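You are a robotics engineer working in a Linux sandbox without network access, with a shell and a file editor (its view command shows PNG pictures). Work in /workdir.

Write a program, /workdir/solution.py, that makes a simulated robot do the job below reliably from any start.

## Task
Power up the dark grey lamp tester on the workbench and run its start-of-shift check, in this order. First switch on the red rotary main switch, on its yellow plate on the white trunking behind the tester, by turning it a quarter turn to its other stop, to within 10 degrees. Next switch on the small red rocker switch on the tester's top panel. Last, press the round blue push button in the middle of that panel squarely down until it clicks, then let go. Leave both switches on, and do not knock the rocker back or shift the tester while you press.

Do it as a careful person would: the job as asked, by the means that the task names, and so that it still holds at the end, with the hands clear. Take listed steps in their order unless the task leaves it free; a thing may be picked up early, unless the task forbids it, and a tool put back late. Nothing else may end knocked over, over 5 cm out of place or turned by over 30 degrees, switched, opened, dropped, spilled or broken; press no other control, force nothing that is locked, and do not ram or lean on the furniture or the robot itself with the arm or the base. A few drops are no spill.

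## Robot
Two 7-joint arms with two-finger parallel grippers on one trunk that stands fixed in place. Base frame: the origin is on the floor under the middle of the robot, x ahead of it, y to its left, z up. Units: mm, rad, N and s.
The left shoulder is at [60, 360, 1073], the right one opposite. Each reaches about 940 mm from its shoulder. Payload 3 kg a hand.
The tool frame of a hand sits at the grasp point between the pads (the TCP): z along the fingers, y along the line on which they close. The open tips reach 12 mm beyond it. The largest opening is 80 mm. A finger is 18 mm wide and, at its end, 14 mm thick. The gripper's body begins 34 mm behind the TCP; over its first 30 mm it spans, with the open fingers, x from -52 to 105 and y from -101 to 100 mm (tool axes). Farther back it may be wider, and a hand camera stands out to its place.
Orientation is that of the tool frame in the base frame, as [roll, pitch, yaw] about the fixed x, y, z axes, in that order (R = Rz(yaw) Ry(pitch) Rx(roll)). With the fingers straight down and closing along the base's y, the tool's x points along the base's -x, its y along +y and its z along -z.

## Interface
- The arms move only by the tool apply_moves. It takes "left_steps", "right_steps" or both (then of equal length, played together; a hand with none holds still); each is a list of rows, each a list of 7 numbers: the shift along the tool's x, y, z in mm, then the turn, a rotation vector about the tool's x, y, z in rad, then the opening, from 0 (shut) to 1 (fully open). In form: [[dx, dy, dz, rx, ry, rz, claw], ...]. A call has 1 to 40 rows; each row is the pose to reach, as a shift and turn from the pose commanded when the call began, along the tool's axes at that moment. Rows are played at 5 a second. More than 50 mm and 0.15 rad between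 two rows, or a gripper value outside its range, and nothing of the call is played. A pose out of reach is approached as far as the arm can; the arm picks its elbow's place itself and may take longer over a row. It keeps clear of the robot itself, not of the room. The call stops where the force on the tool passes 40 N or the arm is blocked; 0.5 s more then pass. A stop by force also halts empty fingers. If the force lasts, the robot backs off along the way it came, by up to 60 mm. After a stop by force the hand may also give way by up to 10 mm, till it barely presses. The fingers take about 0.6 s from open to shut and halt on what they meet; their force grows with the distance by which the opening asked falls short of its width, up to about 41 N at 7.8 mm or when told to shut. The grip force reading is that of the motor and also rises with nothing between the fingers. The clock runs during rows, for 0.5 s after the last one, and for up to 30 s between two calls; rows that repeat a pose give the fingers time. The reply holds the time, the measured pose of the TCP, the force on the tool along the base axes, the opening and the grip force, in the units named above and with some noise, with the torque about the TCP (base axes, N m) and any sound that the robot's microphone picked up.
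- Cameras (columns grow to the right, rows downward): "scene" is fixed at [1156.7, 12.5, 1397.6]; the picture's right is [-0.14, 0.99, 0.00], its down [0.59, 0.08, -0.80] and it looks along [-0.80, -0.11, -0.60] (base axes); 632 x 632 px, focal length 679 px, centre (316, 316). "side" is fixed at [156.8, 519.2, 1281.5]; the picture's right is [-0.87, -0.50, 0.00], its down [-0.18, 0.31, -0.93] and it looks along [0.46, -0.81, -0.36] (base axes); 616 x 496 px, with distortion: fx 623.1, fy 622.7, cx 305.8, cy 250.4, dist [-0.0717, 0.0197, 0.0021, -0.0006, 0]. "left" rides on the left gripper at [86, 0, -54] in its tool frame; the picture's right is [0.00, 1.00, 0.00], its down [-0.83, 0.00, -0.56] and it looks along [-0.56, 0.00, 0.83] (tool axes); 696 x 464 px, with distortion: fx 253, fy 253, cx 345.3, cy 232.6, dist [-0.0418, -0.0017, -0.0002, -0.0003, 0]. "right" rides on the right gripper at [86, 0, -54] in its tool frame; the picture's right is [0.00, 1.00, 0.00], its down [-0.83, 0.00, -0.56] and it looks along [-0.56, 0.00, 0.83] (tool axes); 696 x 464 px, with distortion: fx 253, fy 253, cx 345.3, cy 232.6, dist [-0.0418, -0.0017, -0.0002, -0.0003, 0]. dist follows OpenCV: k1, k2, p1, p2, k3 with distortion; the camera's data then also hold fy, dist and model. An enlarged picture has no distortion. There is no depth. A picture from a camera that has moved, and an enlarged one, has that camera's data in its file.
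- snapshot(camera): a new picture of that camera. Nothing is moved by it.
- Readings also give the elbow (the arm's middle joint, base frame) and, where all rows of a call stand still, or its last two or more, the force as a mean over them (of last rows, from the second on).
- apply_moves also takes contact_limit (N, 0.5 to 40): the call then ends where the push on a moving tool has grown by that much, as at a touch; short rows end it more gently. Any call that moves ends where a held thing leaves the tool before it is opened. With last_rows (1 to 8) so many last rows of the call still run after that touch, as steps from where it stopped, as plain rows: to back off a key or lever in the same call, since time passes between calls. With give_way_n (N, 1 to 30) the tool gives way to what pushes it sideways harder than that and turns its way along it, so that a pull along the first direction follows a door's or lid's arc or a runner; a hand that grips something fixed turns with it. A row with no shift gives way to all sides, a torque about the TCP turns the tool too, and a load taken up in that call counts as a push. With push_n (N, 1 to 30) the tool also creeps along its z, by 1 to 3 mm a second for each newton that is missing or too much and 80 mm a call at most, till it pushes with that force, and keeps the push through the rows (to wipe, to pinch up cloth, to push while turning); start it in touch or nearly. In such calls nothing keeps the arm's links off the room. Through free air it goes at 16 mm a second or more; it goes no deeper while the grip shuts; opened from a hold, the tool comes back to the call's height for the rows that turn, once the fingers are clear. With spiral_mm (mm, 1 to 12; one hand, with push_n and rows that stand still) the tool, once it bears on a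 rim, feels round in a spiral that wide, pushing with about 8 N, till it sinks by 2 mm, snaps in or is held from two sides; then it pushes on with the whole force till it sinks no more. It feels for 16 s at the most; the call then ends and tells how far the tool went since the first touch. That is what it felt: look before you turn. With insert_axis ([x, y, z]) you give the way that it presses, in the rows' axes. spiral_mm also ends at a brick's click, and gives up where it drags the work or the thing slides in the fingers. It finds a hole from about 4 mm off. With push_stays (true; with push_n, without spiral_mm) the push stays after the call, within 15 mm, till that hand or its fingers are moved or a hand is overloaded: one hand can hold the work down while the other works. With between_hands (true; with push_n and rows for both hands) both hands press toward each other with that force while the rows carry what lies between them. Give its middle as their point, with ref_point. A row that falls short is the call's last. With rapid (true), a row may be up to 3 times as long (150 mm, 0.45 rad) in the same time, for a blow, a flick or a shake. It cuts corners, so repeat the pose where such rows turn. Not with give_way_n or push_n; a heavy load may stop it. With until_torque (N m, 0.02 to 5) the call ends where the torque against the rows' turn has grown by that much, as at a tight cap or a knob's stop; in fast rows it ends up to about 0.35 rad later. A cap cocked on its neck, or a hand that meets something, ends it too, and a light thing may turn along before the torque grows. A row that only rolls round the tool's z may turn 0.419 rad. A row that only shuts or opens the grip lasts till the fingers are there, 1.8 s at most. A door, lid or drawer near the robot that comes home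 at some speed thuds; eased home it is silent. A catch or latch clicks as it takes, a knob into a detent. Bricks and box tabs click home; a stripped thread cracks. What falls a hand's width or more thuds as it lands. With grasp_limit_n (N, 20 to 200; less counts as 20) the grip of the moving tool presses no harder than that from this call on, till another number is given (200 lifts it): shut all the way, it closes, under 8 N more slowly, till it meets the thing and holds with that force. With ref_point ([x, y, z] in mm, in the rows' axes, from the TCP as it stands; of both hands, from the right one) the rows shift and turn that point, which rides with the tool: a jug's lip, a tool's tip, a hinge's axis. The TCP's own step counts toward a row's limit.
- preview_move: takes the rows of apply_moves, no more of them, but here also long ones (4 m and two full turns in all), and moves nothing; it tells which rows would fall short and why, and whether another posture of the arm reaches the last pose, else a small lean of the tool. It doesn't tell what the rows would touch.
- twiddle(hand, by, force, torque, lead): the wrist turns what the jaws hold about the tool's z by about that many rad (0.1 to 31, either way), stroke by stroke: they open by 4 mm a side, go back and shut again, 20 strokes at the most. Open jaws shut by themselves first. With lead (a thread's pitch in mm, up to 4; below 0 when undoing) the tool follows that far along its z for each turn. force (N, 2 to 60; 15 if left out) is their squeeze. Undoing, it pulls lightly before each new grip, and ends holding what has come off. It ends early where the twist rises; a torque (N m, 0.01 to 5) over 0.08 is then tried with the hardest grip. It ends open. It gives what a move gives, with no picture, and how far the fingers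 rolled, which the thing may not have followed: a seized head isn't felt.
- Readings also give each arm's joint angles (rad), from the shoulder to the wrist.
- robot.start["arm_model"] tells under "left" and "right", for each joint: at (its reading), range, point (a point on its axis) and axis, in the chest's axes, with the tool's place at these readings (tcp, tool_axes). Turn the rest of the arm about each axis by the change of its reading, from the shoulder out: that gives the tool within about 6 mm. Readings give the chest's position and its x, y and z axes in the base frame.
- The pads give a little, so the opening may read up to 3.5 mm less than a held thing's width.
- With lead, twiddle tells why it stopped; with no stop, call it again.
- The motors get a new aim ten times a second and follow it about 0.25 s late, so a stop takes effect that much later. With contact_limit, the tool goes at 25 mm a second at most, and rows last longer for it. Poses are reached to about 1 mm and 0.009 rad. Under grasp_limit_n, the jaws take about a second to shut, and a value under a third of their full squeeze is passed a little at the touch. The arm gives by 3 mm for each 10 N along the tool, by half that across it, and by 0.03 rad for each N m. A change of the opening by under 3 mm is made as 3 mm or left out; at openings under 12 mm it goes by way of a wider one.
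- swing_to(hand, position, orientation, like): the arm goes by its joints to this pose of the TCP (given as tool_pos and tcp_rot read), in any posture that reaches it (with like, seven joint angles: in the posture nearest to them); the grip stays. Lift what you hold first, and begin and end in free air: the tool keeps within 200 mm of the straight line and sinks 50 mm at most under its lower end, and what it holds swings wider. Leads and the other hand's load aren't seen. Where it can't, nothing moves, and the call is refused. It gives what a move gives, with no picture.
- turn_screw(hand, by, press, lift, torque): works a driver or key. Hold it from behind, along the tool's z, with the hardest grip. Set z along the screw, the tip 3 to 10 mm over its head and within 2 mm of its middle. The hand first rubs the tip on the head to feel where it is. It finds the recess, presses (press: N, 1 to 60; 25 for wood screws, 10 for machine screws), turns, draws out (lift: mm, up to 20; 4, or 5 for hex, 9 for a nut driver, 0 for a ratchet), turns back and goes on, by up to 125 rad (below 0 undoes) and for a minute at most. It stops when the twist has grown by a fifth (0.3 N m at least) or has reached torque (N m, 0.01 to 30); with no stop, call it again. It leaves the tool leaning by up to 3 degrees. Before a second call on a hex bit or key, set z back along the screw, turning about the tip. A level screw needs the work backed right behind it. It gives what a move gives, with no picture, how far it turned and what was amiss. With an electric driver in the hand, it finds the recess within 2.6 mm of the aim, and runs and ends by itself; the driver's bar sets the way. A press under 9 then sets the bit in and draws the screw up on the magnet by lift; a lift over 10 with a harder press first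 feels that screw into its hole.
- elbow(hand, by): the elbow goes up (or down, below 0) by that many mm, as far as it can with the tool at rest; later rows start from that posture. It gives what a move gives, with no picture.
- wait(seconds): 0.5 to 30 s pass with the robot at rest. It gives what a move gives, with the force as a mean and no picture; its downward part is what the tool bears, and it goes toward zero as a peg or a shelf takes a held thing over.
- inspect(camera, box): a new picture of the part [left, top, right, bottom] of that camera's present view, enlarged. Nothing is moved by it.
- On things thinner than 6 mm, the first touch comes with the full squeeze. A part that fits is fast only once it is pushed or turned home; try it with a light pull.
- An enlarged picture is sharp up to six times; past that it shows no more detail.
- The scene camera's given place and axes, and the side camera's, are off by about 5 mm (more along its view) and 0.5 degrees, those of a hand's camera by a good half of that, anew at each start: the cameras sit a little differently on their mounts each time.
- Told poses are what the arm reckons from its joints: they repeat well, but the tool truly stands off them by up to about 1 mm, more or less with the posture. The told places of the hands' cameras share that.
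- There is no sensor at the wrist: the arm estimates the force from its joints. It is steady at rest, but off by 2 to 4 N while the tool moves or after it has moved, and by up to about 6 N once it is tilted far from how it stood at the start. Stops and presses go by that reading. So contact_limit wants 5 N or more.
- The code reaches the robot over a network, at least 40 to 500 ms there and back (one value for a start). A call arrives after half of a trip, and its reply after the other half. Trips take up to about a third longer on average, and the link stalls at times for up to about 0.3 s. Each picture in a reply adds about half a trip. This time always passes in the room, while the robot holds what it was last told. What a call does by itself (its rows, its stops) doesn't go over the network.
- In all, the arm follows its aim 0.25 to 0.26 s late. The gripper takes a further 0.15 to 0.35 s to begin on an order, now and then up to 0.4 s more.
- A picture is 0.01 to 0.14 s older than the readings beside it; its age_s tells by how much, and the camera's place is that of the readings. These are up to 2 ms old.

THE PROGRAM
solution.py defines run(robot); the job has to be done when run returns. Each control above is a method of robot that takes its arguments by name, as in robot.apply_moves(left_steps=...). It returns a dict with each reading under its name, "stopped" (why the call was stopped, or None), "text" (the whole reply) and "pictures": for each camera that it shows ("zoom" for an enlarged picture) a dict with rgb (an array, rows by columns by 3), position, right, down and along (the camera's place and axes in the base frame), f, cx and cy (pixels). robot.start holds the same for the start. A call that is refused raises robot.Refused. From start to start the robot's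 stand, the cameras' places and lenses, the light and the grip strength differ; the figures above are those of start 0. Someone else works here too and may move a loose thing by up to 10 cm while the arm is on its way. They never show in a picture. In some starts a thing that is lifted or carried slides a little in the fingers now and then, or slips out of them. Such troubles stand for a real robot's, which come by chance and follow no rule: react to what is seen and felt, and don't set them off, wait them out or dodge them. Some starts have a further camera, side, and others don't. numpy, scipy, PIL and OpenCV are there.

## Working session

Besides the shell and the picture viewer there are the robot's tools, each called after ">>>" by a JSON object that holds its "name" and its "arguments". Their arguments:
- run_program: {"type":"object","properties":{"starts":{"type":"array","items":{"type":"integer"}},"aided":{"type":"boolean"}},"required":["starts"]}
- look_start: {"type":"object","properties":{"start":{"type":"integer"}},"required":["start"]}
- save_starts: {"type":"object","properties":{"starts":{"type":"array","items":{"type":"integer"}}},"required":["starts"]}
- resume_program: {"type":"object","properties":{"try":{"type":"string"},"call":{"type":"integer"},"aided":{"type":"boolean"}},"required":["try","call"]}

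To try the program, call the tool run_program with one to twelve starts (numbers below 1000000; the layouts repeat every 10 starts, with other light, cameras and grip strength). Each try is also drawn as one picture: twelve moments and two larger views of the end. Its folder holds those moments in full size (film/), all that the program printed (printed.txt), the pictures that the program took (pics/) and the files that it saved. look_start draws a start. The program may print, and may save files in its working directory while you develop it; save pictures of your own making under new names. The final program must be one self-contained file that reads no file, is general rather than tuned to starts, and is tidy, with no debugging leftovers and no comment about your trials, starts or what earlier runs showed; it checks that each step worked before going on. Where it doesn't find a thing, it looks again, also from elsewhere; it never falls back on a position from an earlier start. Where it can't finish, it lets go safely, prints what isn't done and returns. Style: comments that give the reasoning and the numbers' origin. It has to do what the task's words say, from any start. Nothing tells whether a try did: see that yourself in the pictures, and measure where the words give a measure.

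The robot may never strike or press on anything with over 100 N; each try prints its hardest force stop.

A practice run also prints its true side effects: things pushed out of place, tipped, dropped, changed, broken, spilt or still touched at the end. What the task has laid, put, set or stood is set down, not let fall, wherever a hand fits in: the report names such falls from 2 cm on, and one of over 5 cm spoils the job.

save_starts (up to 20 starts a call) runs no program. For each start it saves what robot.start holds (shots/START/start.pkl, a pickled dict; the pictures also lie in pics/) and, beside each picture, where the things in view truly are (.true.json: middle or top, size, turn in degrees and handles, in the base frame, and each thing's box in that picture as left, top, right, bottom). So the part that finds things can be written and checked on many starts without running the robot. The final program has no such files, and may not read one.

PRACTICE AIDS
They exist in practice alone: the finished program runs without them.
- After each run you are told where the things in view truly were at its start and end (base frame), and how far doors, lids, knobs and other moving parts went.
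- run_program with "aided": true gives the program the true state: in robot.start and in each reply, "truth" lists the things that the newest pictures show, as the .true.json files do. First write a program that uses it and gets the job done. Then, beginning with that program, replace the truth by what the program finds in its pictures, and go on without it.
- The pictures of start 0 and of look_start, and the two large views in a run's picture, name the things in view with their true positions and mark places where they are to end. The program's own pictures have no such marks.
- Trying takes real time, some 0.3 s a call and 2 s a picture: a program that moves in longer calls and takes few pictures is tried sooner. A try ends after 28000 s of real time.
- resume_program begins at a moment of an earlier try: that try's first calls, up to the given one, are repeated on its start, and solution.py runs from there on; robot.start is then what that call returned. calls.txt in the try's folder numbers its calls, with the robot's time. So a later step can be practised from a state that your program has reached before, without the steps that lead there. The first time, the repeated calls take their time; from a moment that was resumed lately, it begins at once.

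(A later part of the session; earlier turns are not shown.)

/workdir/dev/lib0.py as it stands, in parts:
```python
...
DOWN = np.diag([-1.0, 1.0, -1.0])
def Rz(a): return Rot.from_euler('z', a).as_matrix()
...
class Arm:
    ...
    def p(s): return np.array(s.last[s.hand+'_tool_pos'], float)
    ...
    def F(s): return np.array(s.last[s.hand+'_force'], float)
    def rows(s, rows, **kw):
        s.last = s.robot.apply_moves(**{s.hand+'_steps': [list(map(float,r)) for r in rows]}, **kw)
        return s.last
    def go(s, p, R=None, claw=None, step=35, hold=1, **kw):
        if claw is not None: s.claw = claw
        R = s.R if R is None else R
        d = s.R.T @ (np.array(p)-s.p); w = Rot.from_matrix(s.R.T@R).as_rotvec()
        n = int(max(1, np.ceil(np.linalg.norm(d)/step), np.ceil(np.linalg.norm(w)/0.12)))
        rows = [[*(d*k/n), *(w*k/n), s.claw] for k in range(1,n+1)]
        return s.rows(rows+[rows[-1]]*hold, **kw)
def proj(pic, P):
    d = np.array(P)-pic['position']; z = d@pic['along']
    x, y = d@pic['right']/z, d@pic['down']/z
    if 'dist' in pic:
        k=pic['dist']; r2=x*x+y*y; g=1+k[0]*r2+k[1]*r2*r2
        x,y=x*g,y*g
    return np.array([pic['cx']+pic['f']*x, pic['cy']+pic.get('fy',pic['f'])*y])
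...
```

View /tmp/a.png

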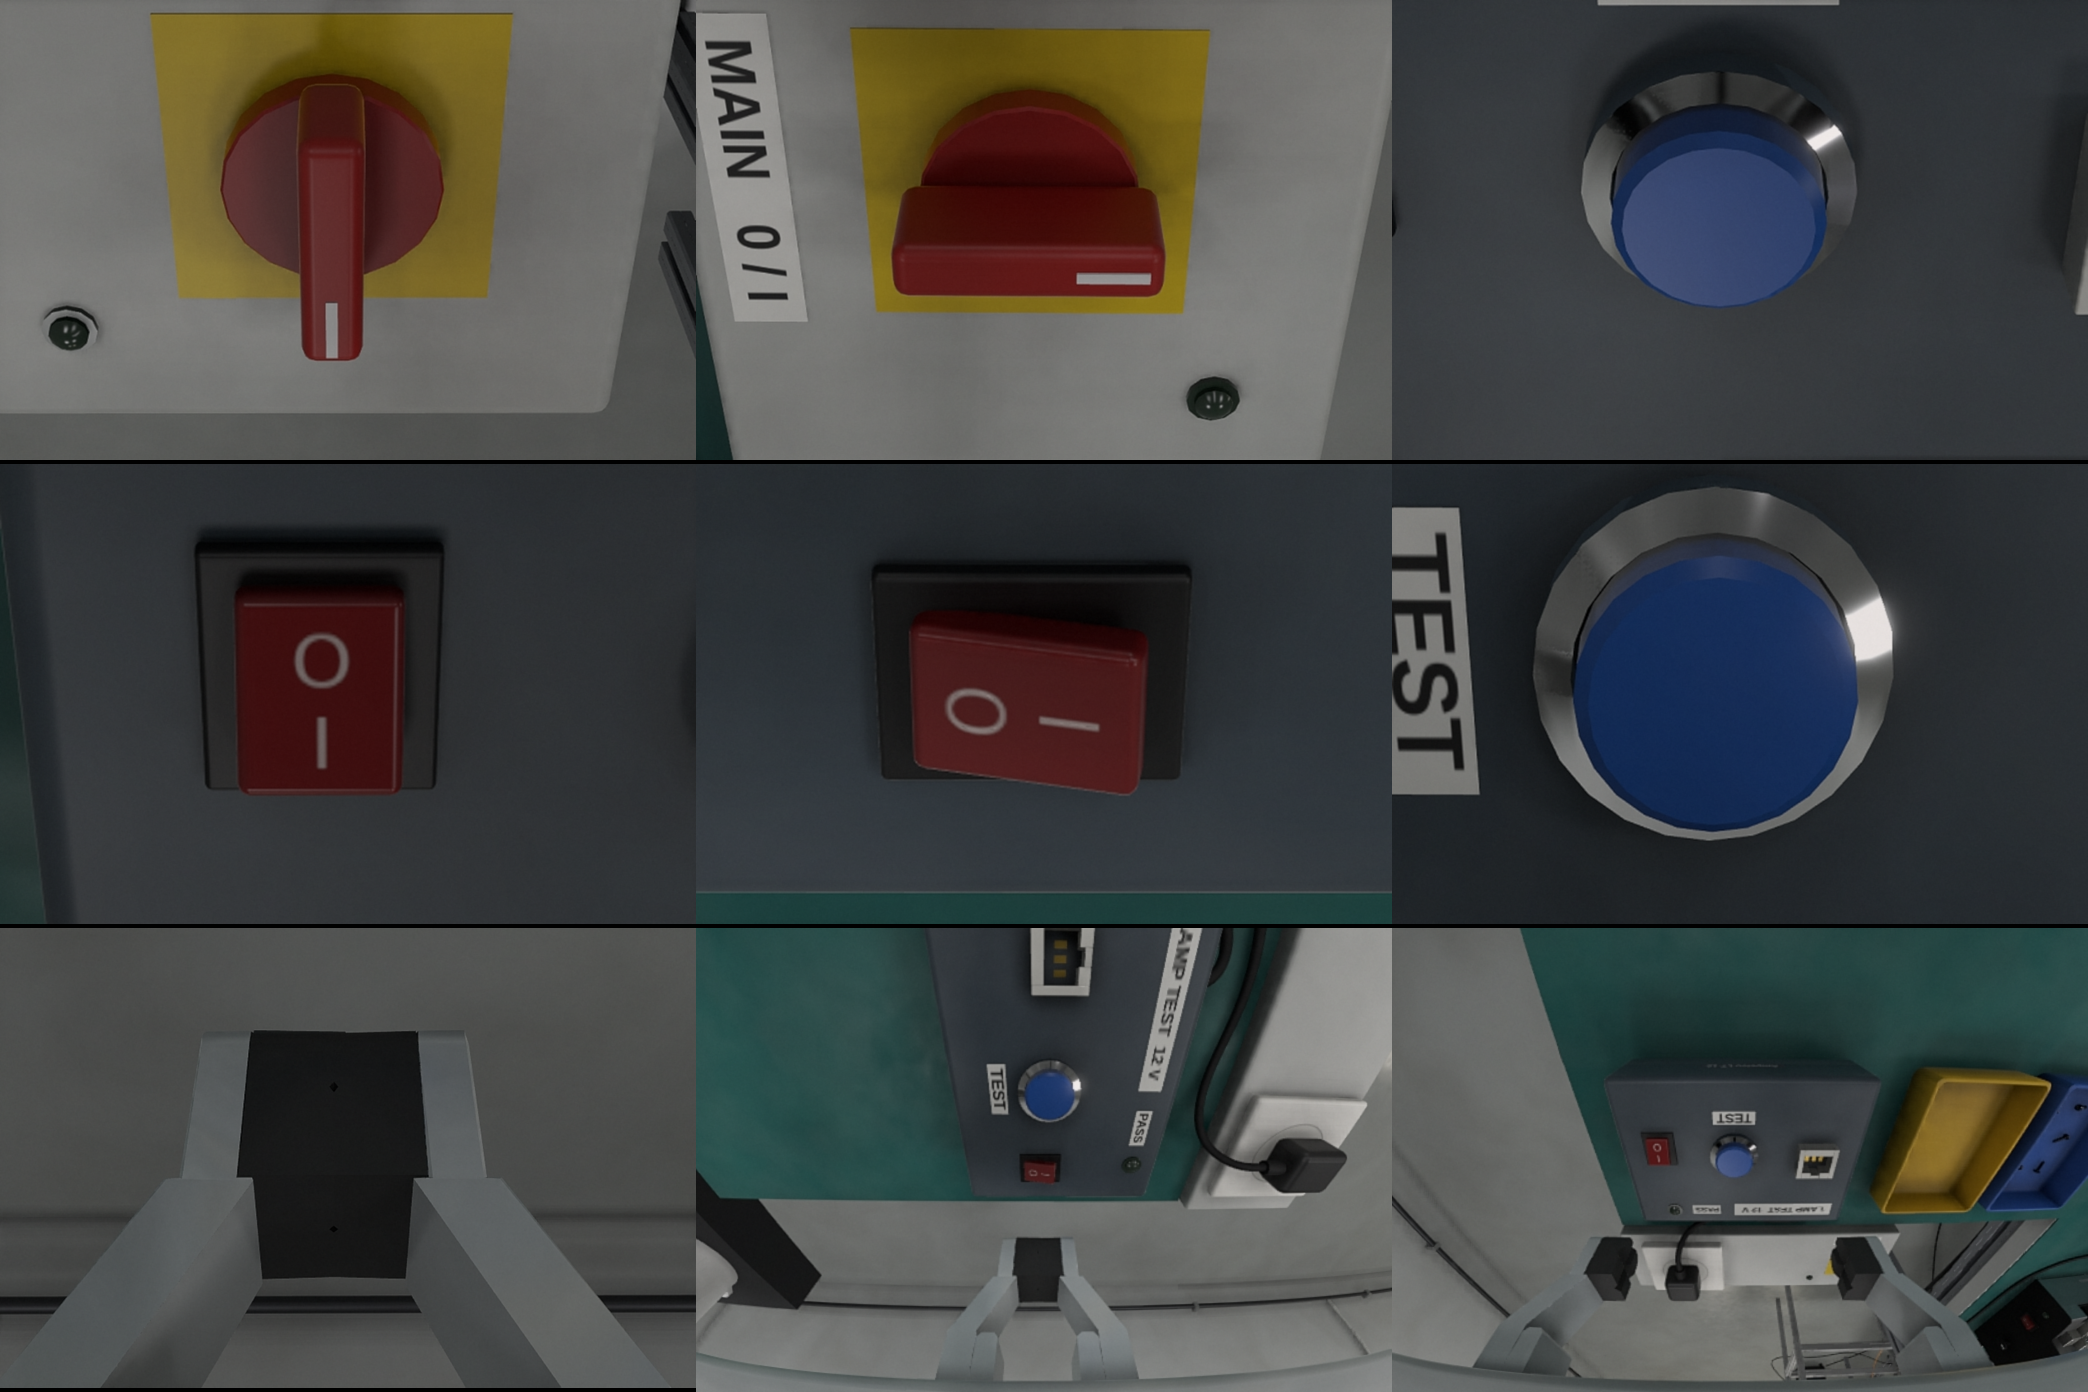

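```bash
cd /workdir; cat dev/lib0.py > solution.py; cat >> solution.py <<'EOF'
def run(robot):
    a = Arm(robot, 'left')
    def truth():
        t = a.last['truth']; t = t['things'] if isinstance(t, dict) else t
        return {x['name']: x for x in t}
    T = truth()
    def show(tag):
        r=a.last
        extra=[l for l in r['text'].split('\n') if not l.startswith(('left','right','chest','clock'))]
        tt=truth()
        print(tag, r['clock'], r['left_tool_pos'], r['left_tcp_rot'][2], 'F',r['left_force'],'M',r['left_moment'], r['left_opening'], r['left_grip_force'], r['stopped'], extra, [tt.get(n,{}).get('now') for n in ('red main switch','tester switch','blue test button')])
    def look(name, P, half):
        r = robot.snapshot(camera='left'); pic = r['pictures']['left']
        u = proj(pic, P)
        z = robot.inspect(camera='left', box=[int(u[0]-half), int(u[1]-half), int(u[0]+half), int(u[1]+half)])
    K = np.array(T['red main switch']['handles'][0]); B = np.array(T['blue test button']['handles'][0]); S = np.array(T['tester switch']['centre'])
    a.go(K+[0,0,200], DOWN, claw=0); a.go(K+[0,0,40], DOWN, hold=3); show('over')
    a.go(K+[0,0,0], DOWN, step=2, contact_limit=6); show('touch bar')
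    a.rows([[0,0,0,0,0,0,0]]*3); show('rest')
    a.go(K+[0,0,40], DOWN); a.go(K+[0,0,40], DOWN, claw=0.4, hold=4); show('over')
    a.go(K+[0,0,-10], DOWN, step=2, contact_limit=6); show('touch disc/plate')
    a.rows([[0,0,0,0,0,0,a.claw]]*3); show('rest')
    a.go(K+[0,0,5], DOWN, hold=2); show('at grip')
    a.claw=0
    a.rows([[0,0,0,0,0,0,0]]*6); show('gripped')
    for k in range(10):
        a.rows([[0,0,0,0,0,0.08,0],[0,0,0,0,0,0.16,0],[0,0,0,0,0,0.16,0],[0,0,0,0,0,0.16,0]]); show('turn%d'%k)
    a.claw=0.4
    a.rows([[0,0,0,0,0,0,a.claw]]*5); show('open')
    a.go(K+[0,0,70]); a.go(K+[0,0,70], DOWN, claw=0); look('k', K, 50)
    P = S+[12,0,2+12]
    a.go(P+[0,0,70], DOWN); a.go(P+[0,0,8], DOWN, hold=3); show('over rocker')
    for k in range(1,22):
        a.rows([[0,0,0.5,0,0,0,0]]*3); show('r%d'%k)
        if a.F[2]>22: break
    a.go(S+[0,0,70], DOWN); look('r', S, 30); a.go(S+[0,0,70], Rz(-np.pi/2)@DOWN); look('r', S, 30)
    a.go(B+[0,0,70], DOWN)
    a.go(B+[0,0,12+3], DOWN, hold=3); show('over button')
    for k in range(1,30):
        a.rows([[0,0,0.5,0,0,0,0]]*3); show('b%d'%k)
        if a.F[2]>25: break
    robot.snapshot(camera='scene')
    a.go(B+[0,0,70], DOWN); show('up'); look('b', B, 100)
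EOF
```

```text
(no output)
```

>>> {"name": "run_program", "arguments": {"starts": [0], "aided": true}}

```text
start 0: the program ran to its end; ended at 124 s after 89 calls; force stops 0; side effects: none; picture: runs/003_start0/film.png
truly, at the start (base frame, mm): red main switch middle [741.0, 25.0, 781.0], turned to 0.0 degrees (shut 0.0, open 90.0); tester switch middle [563.0, -150.0, 814.0], turned to -12.0 degrees (shut -12.0, open 12.0); blue test button middle [567.0, -105.0, 816.0], slid to -0.0 (shut 0.0, open 4.0); black screw middle [550.0, 152.0, 766.0], turned 109.0 degrees; blue parts tray middle [585.0, 165.0, 774.0], turned -90.0 degrees; black screw middle [580.0, 180.0, 766.0], turned -142.0 degrees; black screw middle [580.0, 152.0, 766.0], turned -33.0 degrees; black screw middle [610.0, 152.0, 766.0], turned -176.0 degrees; black screw middle [610.0, 180.0, 766.0], turned 75.0 degrees; yellow parts tray middle [585.0, 65.0, 774.0], turned -90.0 degrees; driver start lever middle [647.0, 507.0, 927.0], turned to -0.0 degrees (shut 0.0, open 4.0); electric screwdriver middle [633.0, 520.0, 944.0], turned -95.0 degrees; lamp tester middle [575.0, -100.0, 789.0], turned -90.0 degrees; tester cord middle [669.0, -79.0, 772.0]
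truly, at the end (base frame, mm): red main switch middle [741.0, 25.0, 781.0], turned to 90.0 degrees (shut 0.0, open 90.0); tester switch middle [563.0, -150.0, 814.0], turned to 12.0 degrees (shut -12.0, open 12.0); blue test button middle [567.0, -105.0, 816.0], slid to -0.0 (shut 0.0, open 4.0); lamp tester middle [575.0, -100.0, 789.0], turned -90.0 degrees; tester cord middle [669.0, -79.0, 772.0]; tester plug middle [742.0, -160.0, 785.0], turned -90.0 degrees; yellow parts tray middle [585.0, 65.0, 774.0], turned -90.0 degrees; black screw middle [580.0, 152.0, 766.0], turned -33.0 degrees; black screw middle [550.0, 152.0, 766.0], turned 109.0 degrees; black screw middle [610.0, 152.0, 766.0], turned -176.0 degrees; blue parts tray middle [585.0, 165.0, 774.0], turned -90.0 degrees; black screw middle [550.0, 180.0, 766.0], turned 0.0 degrees; black screw middle [580.0, 180.0, 766.0], turned -142.0 degrees; black screw middle [610.0, 180.0, 766.0], turned 75.0 degrees
truly, parts that move: red main switch turns from 0 (shut) to 90 (open) degrees: 0 at the start, 0 to 90 on the way, 90 at the end; tester switch turns from -12 (shut) to 12 (open) degrees: -12 at the start, -12 to 12 on the way, 12 at the end; blue test button slides from 0 (shut) to 4 (open) mm: -0 at the start, -0 to 4 on the way, -0 at the end; driver start lever turns from 0 (shut) to 4 (open) degrees: -0 at the start, -0 to -0 on the way, -0 at the end; feeder switch turns from -12 (shut) to 12 (open) degrees: -12 at the start, -12 to -12 on the way, -12 at the end; feeder speed knob turns from 0 (shut) to 180 (open) degrees: 0 at the start, 0 to 0 on the way, 0 at the end
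1 F [1.7, -0.1, 1.4] M [-0.12, 0.24, -0.02] 0.0 32.1 None [] [90.0, 12.0, 0.4]
b10 98.2 [566.9, -104.9, 832.4] 3.141 F [1.4, 0.1, 1.5] M [-0.1, 0.21, -0.01] 0.0 31.3 None [] [90.0, 12.0, 0.8]
b11 99.4 [566.9, -104.9, 831.9] 3.141 F [1.4, 0.1, 2.0] M [-0.11, 0.23, -0.03] 0.0 31.7 None [] [90.0, 12.0, 1.3]
b12 100.6 [566.8, -105.1, 831.8] 3.141 F [1.4, 0.3, 1.9] M [-0.12, 0.21, -0.01] 0.0 31.9 None [] [90.0, 12.0, 1.5]
b13 101.9 [566.7, -105.0, 830.8] 3.141 F [1.3, 0.6, 2.6] M [-0.16, 0.25, 0.02] 0.0 31.8 None ['heard: click'] [90.0, 12.0, 2.4]
b14 103.1 [566.7, -105.0, 830.8] 3.141 F [1.3, 0.7, 2.7] M [-0.15, 0.23, -0.01] 0.0 31.7 None [] [90.0, 12.0, 2.4]
b15 104.3 [566.8, -105.1, 830.2] 3.141 F [0.2, 0.5, 3.4] M [-0.12, 0.15, 0.0] 0.0 32.1 None [] [90.0, 12.0, 3.0]
b16 105.6 [566.8, -105.1, 830.2] 3.141 F [0.2, 0.6, 3.5] M [-0.16, 0.14, -0.01] 0.0 31.6 None [] [90.0, 12.0, 2.9]
b17 106.8 [566.8, -105.1, 829.8] 3.141 F [0.6, 1.1, 3.3] M [-0.16, 0.21, 0.01] 0.0 31.5 None [] [90.0, 12.0, 3.4]
b18 108.1 [566.7, -104.9, 829.4] 3.141 F [0.4, 1.1, 3.5] M [-0.16, 0.21, 0.02] 0.0 32.2 None [] [90.0, 12.0, 3.6]
b19 109.3 [566.7, -104.9, 829.2] 3.141 F [0.4, 1.2, 3.7] M [-0.17, 0.23, 0.01] 0.0 31.7 None [] [90.0, 12.0, 3.8]
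b20 110.5 [566.7, -104.9, 829.0] 3.141 F [-0.6, 1.3, 5.3] M [-0.11, 0.21, 0.0] 0.0 31.9 None [] [90.0, 12.0, 4.0]
b21 111.8 [566.7, -104.9, 829.0] 3.141 F [-0.6, 1.3, 5.4] M [-0.11, 0.21, 0.0] 0.0 32.0 None [] [90.0, 12.0, 4.0]
b22 113.0 [566.7, -104.9, 829.0] 3.141 F [-1.3, 2.1, 7.6] M [-0.09, 0.22, 0.0] 0.0 31.6 None [] [90.0, 12.0, 4.0]
b23 114.2 [566.7, -104.9, 829.0] 3.141 F [-1.3, 2.0, 7.5] M [-0.09, 0.21, 0.02] 0.0 31.7 None [] [90.0, 12.0, 4.0]
b24 115.5 [566.7, -104.9, 829.0] 3.141 F [-1.9, 2.9, 9.3] M [-0.1, 0.26, -0.01] 0.0 31.5 None [] [90.0, 12.0, 4.0]
b25 116.7 [566.7, -104.9, 829.0] 3.141 F [-2.0, 2.9, 9.4] M [-0.11, 0.23, 0.02] 0.0 32.1 None [] [90.0, 12.0, 4.0]
b26 118.0 [566.7, -104.9, 828.9] 3.141 F [-2.7, 3.6, 11.2] M [-0.09, 0.25, 0.0] 0.0 32.4 None [] [90.0, 12.0, 4.0]
b27 119.2 [566.7, -104.9, 828.9] 3.141 F [-2.6, 3.6, 11.4] M [-0.09, 0.26, 0.0] 0.0 31.5 None [] [90.0, 12.0, 4.0]
b28 120.4 [566.7, -104.9, 828.9] 3.141 F [-3.4, 4.2, 13.1] M [-0.06, 0.26, 0.02] 0.0 31.7 None [] [90.0, 12.0, 4.0]
b29 121.7 [566.7, -104.9, 828.9] 3.141 F [-3.2, 4.2, 13.2] M [-0.08, 0.27, 0.01] 0.0 31.6 None [] [90.0, 12.0, 4.0]
up 123.1 [567.5, -104.7, 883.8] -3.14 F [2.4, -0.7, -1.8] M [-0.03, 0.36, -0.06] 0.0 31.9 None [] [90.0, 12.0, -0.0]
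```

```bash
cd /workdir/runs/003_start0; head -56 printed.txt | cut -c1-220; ls pics | grep png
```

```text
over 5.0 [740.4, 25.0, 826.1] 3.142 F [1.4, 0.8, -0.4] M [-0.17, 0.14, -0.03] 0.0 31.9 None [] [0.0, -12.0, -0.0]
touch bar 8.3 [741.0, 25.2, 806.8] 3.142 F [1.5, 0.0, 0.7] M [-0.06, 0.16, 0.06] 0.0 31.7 stopped in row 13 (left hand): the force on the tool changed by as much as was asked; the commanded pose now lies on the row's lin
rest 9.6 [741.0, 25.2, 806.8] 3.142 F [1.4, 0.0, 0.6] M [-0.07, 0.14, 0.07] 0.0 31.8 None [] [-0.0, -12.0, -0.0]
over 12.2 [740.8, 25.1, 826.5] 3.141 F [1.7, -0.3, -0.6] M [-0.06, 0.23, 0.01] 31.9 0.0 None [] [0.0, -12.0, -0.0]
touch disc/plate 17.8 [741.1, 25.2, 784.4] 3.141 F [1.5, -1.6, 1.5] M [0.08, 0.16, 0.05] 31.9 0.1 stopped in row 24 (left hand): the force on the tool changed by as much as was asked; the commanded pose now lies on the r
rest 19.0 [741.2, 25.2, 784.4] 3.141 F [1.4, -1.6, 1.5] M [0.1, 0.16, 0.04] 31.9 0.2 None [] [0.0, -12.0, -0.0]
at grip 20.2 [741.1, 25.2, 792.0] 3.141 F [2.6, -0.3, -0.5] M [-0.11, 0.32, -0.01] 31.9 0.1 None [] [0.0, -12.0, -0.0]
gripped 22.5 [741.3, 24.6, 791.8] 3.141 F [1.6, -1.8, -0.8] M [-0.22, -0.15, 0.02] 8.1 40.8 None [] [0.0, -12.0, -0.0]
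turn0 23.9 [741.3, 24.6, 791.8] 2.984 F [0.0, 0.3, -1.1] M [-0.26, -0.39, -0.04] 8.1 41.2 None [] [9.0, -12.0, -0.0]
turn1 25.4 [741.3, 24.5, 791.8] 2.819 F [0.3, -1.3, -1.7] M [-0.18, -0.29, -0.11] 8.1 41.3 None [] [18.5, -12.0, -0.0]
turn2 26.8 [741.2, 24.5, 791.8] 2.665 F [0.6, 0.4, -0.9] M [-0.32, -0.2, -0.21] 8.1 41.2 None [] [27.3, -12.0, -0.0]
turn3 28.3 [741.2, 24.4, 791.8] 2.499 F [2.8, -1.4, -1.9] M [0.38, 0.63, -0.1] 8.1 40.8 None [] [36.7, -12.0, -0.0]
turn4 29.7 [741.2, 24.4, 791.8] 2.34 F [2.6, -2.6, -1.8] M [0.44, 0.68, -0.08] 8.1 41.0 None [] [45.9, -12.0, -0.0]
turn5 31.1 [741.2, 24.4, 791.8] 2.183 F [4.3, -4.7, -1.1] M [0.28, 0.57, -0.13] 8.1 41.2 None [] [54.8, -12.0, -0.0]
turn6 32.6 [741.1, 24.4, 791.8] 2.021 F [3.4, -4.3, -1.5] M [0.19, 0.46, -0.05] 8.1 41.4 None [] [64.2, -12.0, -0.0]
turn7 34.0 [741.1, 24.4, 791.8] 1.864 F [4.0, -4.2, -2.4] M [-0.11, 0.26, -0.12] 8.1 41.1 None [] [73.2, -12.0, -0.0]
turn8 35.5 [741.1, 24.4, 791.9] 1.704 F [3.1, -4.4, -2.9] M [-0.07, 0.17, -0.09] 8.1 40.8 None [] [82.4, -12.0, -0.0]
turn9 36.9 [741.0, 24.4, 791.9] 1.564 F [1.9, -3.5, -1.3] M [-0.15, 0.17, 0.67] 8.1 41.0 None ['heard: click'] [90.0, -12.0, -0.0]
open 39.4 [741.0, 24.4, 791.8] 1.56 F [0.0, -0.5, -0.9] M [-0.08, 0.18, -0.06] 31.9 0.1 None [] [90.0, -12.0, -0.0]
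over rocker 48.7 [574.8, -150.0, 836.0] -3.141 F [3.4, -0.5, 0.4] M [-0.02, 0.29, 0.09] 0.0 31.8 None [] [90.0, -12.0, -0.0]
r1 49.9 [574.8, -150.1, 834.9] -3.141 F [2.8, -0.6, 0.2] M [0.0, 0.22, 0.11] 0.0 31.1 None [] [90.0, -12.0, -0.0]
r2 51.2 [574.8, -150.1, 834.9] -3.141 F [2.9, -0.6, 0.2] M [-0.01, 0.22, 0.11] 0.0 31.5 None [] [90.0, -12.0, -0.0]
r3 52.4 [574.7, -150.0, 834.0] -3.141 F [2.3, -0.3, 0.1] M [-0.05, 0.17, 0.12] 0.0 32.2 None [] [90.0, -12.0, -0.0]
r4 53.6 [574.7, -150.0, 834.0] -3.141 F [2.3, -0.5, 0.1] M [-0.03, 0.16, 0.12] 0.0 31.5 None [] [90.0, -12.0, -0.0]
r5 54.9 [574.6, -150.0, 833.1] -3.141 F [2.4, -1.2, 0.5] M [0.04, 0.21, 0.13] 0.0 31.6 None [] [90.0, -12.0, -0.0]
r6 56.1 [574.6, -150.0, 833.1] -3.141 F [2.2, -1.2, 0.6] M [0.04, 0.17, 0.12] 0.0 31.9 None [] [90.0, -12.0, -0.0]
r7 57.4 [574.7, -149.8, 832.0] -3.141 F [2.2, -0.4, 0.9] M [-0.04, 0.21, 0.11] 0.0 31.8 None [] [90.0, -12.0, -0.0]
r8 58.6 [574.7, -149.8, 832.1] -3.141 F [2.2, -0.4, 0.8] M [-0.04, 0.19, 0.13] 0.0 32.0 None [] [90.0, -12.0, -0.0]
r9 59.8 [574.8, -149.9, 831.0] -3.141 F [1.2, 0.2, 0.5] M [-0.05, 0.08, 0.13] 0.0 31.5 None [] [90.0, -12.0, -0.0]
r10 61.1 [574.8, -149.9, 831.1] -3.141 F [1.3, 0.1, 0.8] M [-0.08, 0.1, 0.13] 0.0 31.7 None [] [90.0, -12.0, -0.0]
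r11 62.3 [574.8, -149.8, 830.0] -3.141 F [1.0, 0.3, 1.6] M [-0.09, 0.08, 0.1] 0.0 32.2 None [] [90.0, -11.6, -0.0]
r12 63.5 [574.8, -149.8, 830.0] -3.141 F [1.1, 0.2, 1.6] M [-0.06, 0.1, 0.09] 0.0 31.8 None [] [90.0, -11.6, -0.0]
r13 64.8 [574.8, -149.8, 830.0] -3.141 F [0.9, 0.6, 4.0] M [-0.08, 0.1, 0.1] 0.0 31.6 None [] [90.0, -11.6, -0.0]
r14 66.0 [574.8, -149.8, 830.0] -3.141 F [0.7, 0.6, 4.0] M [-0.09, 0.09, 0.1] 0.0 31.9 None [] [90.0, -11.6, -0.0]
r15 67.3 [574.8, -149.8, 830.0] -3.141 F [0.3, 1.3, 5.7] M [-0.09, 0.13, 0.11] 0.0 31.9 None [] [90.0, -11.3, -0.0]
r16 68.5 [574.8, -149.8, 829.9] -3.141 F [0.1, 1.2, 5.7] M [-0.07, 0.1, 0.1] 0.0 31.6 None [] [90.0, -11.3, -0.0]
r17 69.8 [574.9, -149.8, 829.9] -3.141 F [-0.4, 1.9, 7.5] M [-0.07, 0.13, 0.08] 0.0 31.8 None [] [90.0, -10.8, -0.0]
r18 71.0 [574.9, -149.8, 829.9] -3.141 F [-0.5, 1.9, 7.3] M [-0.08, 0.12, 0.08] 0.0 32.3 None [] [90.0, -10.8, -0.0]
r19 72.2 [575.4, -149.8, 828.5] -3.141 F [0.2, 1.6, 6.2] M [-0.08, 0.1, 0.09] 0.0 32.4 None [] [90.0, -2.2, -0.0]
r20 73.5 [575.4, -149.8, 828.4] -3.141 F [0.2, 1.5, 6.2] M [-0.09, 0.11, 0.11] 0.0 32.6 None [] [90.0, -1.9, -0.0]
r21 74.7 [576.1, -150.0, 827.6] -3.141 F [2.8, 0.4, 6.1] M [-0.05, 0.13, 0.11] 0.0 32.0 None ['heard: click'] [90.0, 12.0, -0.0]
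over button 85.7 [566.8, -105.0, 836.4] 3.141 F [2.4, 0.5, -0.2] M [-0.15, 0.29, 0.0] 0.0 31.6 None [] [90.0, 12.0, -0.0]
b1 87.0 [566.8, -105.0, 836.4] 3.141 F [2.6, 0.5, -0.3] M [-0.14, 0.31, -0.01] 0.0 31.8 None [] [90.0, 12.0, -0.0]
b2 88.2 [566.9, -104.9, 835.1] 3.141 F [0.9, -0.2, -0.4] M [-0.07, 0.16, -0.02] 0.0 31.7 None [] [90.0, 12.0, -0.0]
b3 89.5 [566.9, -104.9, 835.1] 3.141 F [0.9, -0.2, -0.4] M [-0.06, 0.15, -0.02] 0.0 31.7 None [] [90.0, 12.0, -0.0]
b4 90.7 [566.9, -104.9, 834.3] 3.141 F [0.6, -0.8, -0.7] M [-0.02, 0.12, -0.02] 0.0 31.2 None [] [90.0, 12.0, -0.0]
b5 92.0 [566.9, -104.9, 834.3] 3.141 F [0.7, -1.0, -0.7] M [0.01, 0.14, 0.0] 0.0 31.8 None [] [90.0, 12.0, -0.0]
b6 93.2 [566.8, -104.8, 833.2] 3.141 F [1.3, 0.3, -0.8] M [-0.14, 0.21, 0.0] 0.0 32.1 None [] [90.0, 12.0, -0.0]
b7 94.4 [566.7, -104.8, 833.2] 3.141 F [1.5, 0.5, -0.9] M [-0.15, 0.23, 0.0] 0.0 31.7 None [] [90.0, 12.0, -0.0]
b8 95.7 [566.8, -104.9, 832.9] 3.141 F [1.4, 0.0, 1.2] M [-0.11, 0.24, 0.01] 0.0 31.5 None [] [90.0, 12.0, 0.3]
b9 96.9 [566.8, -104.9, 832.8] 3.141 F [1.7, -0.1, 1.4] M [-0.12, 0.24, -0.02] 0.0 32.1 None [] [90.0, 12.0, 0.4]
b10 98.2 [566.9, -104.9, 832.4] 3.141 F [1.4, 0.1, 1.5] M [-0.1, 0.21, -0.01] 0.0 31.3 None [] [90.0, 12.0, 0.8]
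b11 99.4 [566.9, -104.9, 831.9] 3.141 F [1.4, 0.1, 2.0] M [-0.11, 0.23, -0.03] 0.0 31.7 None [] [90.0, 12.0, 1.3]
b12 100.6 [566.8, -105.1, 831.8] 3.141 F [1.4, 0.3, 1.9] M [-0.12, 0.21, -0.01] 0.0 31.9 None [] [90.0, 12.0, 1.5]
b13 101.9 [566.7, -105.0, 830.8] 3.141 F [1.3, 0.6, 2.6] M [-0.16, 0.25, 0.02] 0.0 31.8 None ['heard: click'] [90.0, 12.0, 2.4]
b14 103.1 [566.7, -105.0, 830.8] 3.141 F [1.3, 0.7, 2.7] M [-0.15, 0.23, -0.01] 0.0 31.7 None [] [90.0, 12.0, 2.4]
000_left.png
000_right.png
000_scene.png
000_side.png
031_left.png
032_zoom.png
062_left.png
064_zoom.png
066_left.png
067_zoom.png
106_scene.png
108_left.png
109_zoom.png
```

```bash
cd /workdir/runs/003_start0; grep -E "^(touch|b13|turn9)" printed.txt | cut -c100-700; cd pics; python3 -c "
from PIL import Image
n=['032_zoom','064_zoom','067_zoom','109_zoom','108_left','106_scene']
W=Image.new('RGB',(696*3,464*2))
for i,f in enumerate(n):
    im=Image.open(f+'.png')
    if 'scene' in f: im=im.crop((100,200,632,632))
    W.paste(im,((i%3)*696,(i//3)*464))
W.save('/tmp/a.png')"
```

```text
n row 13 (left hand): the force on the tool changed by as much as was asked; the commanded pose now lies on the row's line, as far along as the tool got ["stopped in row 13 (left hand): the force on the tool changed by as much as was asked; the commanded pose now lies on the row's line, as far along as the tool got"] [-0.0, -12.0, -0.0]
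topped in row 24 (left hand): the force on the tool changed by as much as was asked; the commanded pose now lies on the row's line, as far along as the tool got ["stopped in row 24 (left hand): the force on the tool changed by as much as was asked; the commanded pose now lies on the row's line, as far along as the tool got"] [0.0, -12.0, -0.0]
rd: click'] [90.0, -12.0, -0.0]
d: click'] [90.0, 12.0, 2.4]
```

View /tmp/a.png

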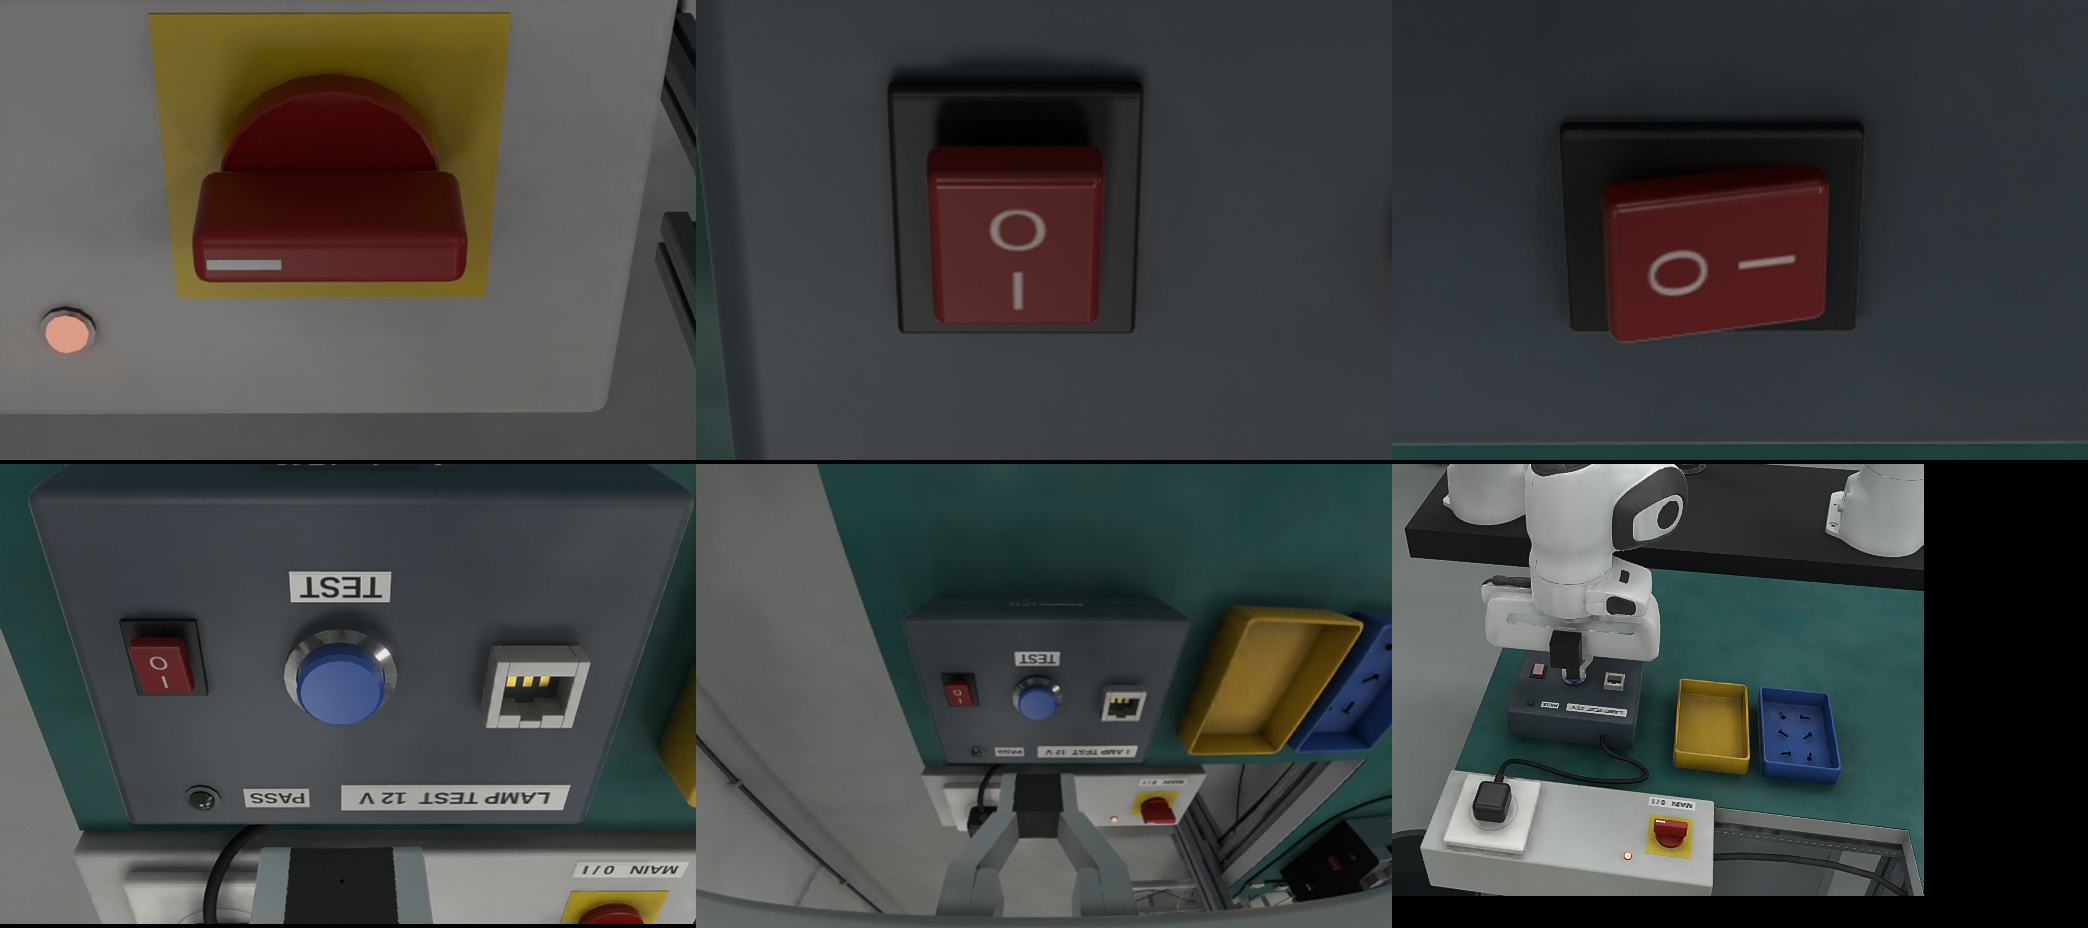

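```bash
cd /workdir; cat dev/lib0.py > solution.py; cat >> solution.py <<'EOF'
def run(robot):
    a = Arm(robot, 'left'); b = Arm(robot, 'right')
    T = {}
    def truth():
        t = a.last['truth']; t = t['things'] if isinstance(t, dict) else t
        T.update({x['name']: x for x in t}); return T
    truth()
    log = []
    def show(tag):
        r=a.last; truth()
        print(tag, r['clock'], r['left_tool_pos'], r['left_tcp_rot'][2], 'F',r['left_force'],'Mz',r['left_moment'][2], r['left_opening'], bool(r['stopped']), r.get('heard'), 'click' in r['text'], [T.get(n,{}).get('now') for n in ('red main switch','tester switch','blue test button')])
    def look(tag, P, half, yaw):
        a.go(P, Rz(np.radians(yaw))@DOWN)
        a.last = z = robot.inspect(camera='left', box=[int(345-1.5*half), int(232-half), int(345+1.5*half), int(232+half)])
        truth()
        log.append(dict(tag=tag, yaw=yaw, pic=z['pictures']['zoom'], p=a.p, R=a.R, truth={k:T[k] for k in ('red main switch','tester switch','blue test button','lamp tester')}))
    b.go([450,-420,b.p[2]]); a.last=b.last
    K = np.array(T['red main switch']['pivot'])
    a.go(K+[0,0,250], DOWN, claw=0.28)
    for yaw in (60,-60,0): look('knob_off', K+[0,0,85], 65, yaw)
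    a.go(K+[0,0,26], DOWN); a.go(K+[0,0,10], DOWN, step=1.5, contact_limit=6); show('disc')
    a.go(a.p+[0,0,2], DOWN); a.claw=0; a.rows([[0,0,0,0,0,0,0]]*5); show('grip')
    for k in range(2):
        a.rows([[0,0,0,0,0,0.12*i,0] for i in range(1,7)], until_torque=0.8); show('turn')
    for k in range(6):
        a.rows([[0,0,0,0,0,0.03,0]]*2); show('fine')
        if 'click' in a.last['text']: break
    a.claw=0.28; a.rows([[0,0,0,0,0,0,a.claw]]*4); a.go(a.p+[0,0,60])
    for yaw in (-90,0): look('knob_on', K+[0,0,85], 65, yaw)
    def SB(): return np.array(T['tester switch']['pivot']), np.array(T['blue test button']['handles'][0])
    a.claw=0
    for yaw in (60,-60,0):
        S,B=SB(); look('tester_off', (S+B)/2+[0,0,72], 80, yaw)
    S,B=SB()
    P = S+[12.5,0,12+5]
    a.go(P+[0,0,10], DOWN); a.go(P+[0,0,2], DOWN); show('over rocker')
    for k in range(1,14):
        a.rows([[0,0,1,0,0,0,0]]*2); show('r%d'%k)
        if a.F[2]>22 or 'click' in a.last['text']: break
    a.go(a.p+[0,0,50])
    for yaw in (-60,0):
        S,B=SB(); look('tester_on', (S+B)/2+[0,0,72], 80, yaw)
    a.go(B+[0,0,12+12], DOWN); a.go(B+[0,0,12+2], DOWN); show('over button')
    for k in range(1,9):
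        a.rows([[0,0,1,0,0,0,0]]*2); show('b%d'%k)
        if a.F[2]>22: break
    a.go(a.p+[0,0,80])
    pickle.dump(log, open('log.pkl','wb'))
EOF
```

```text
(no output)
```

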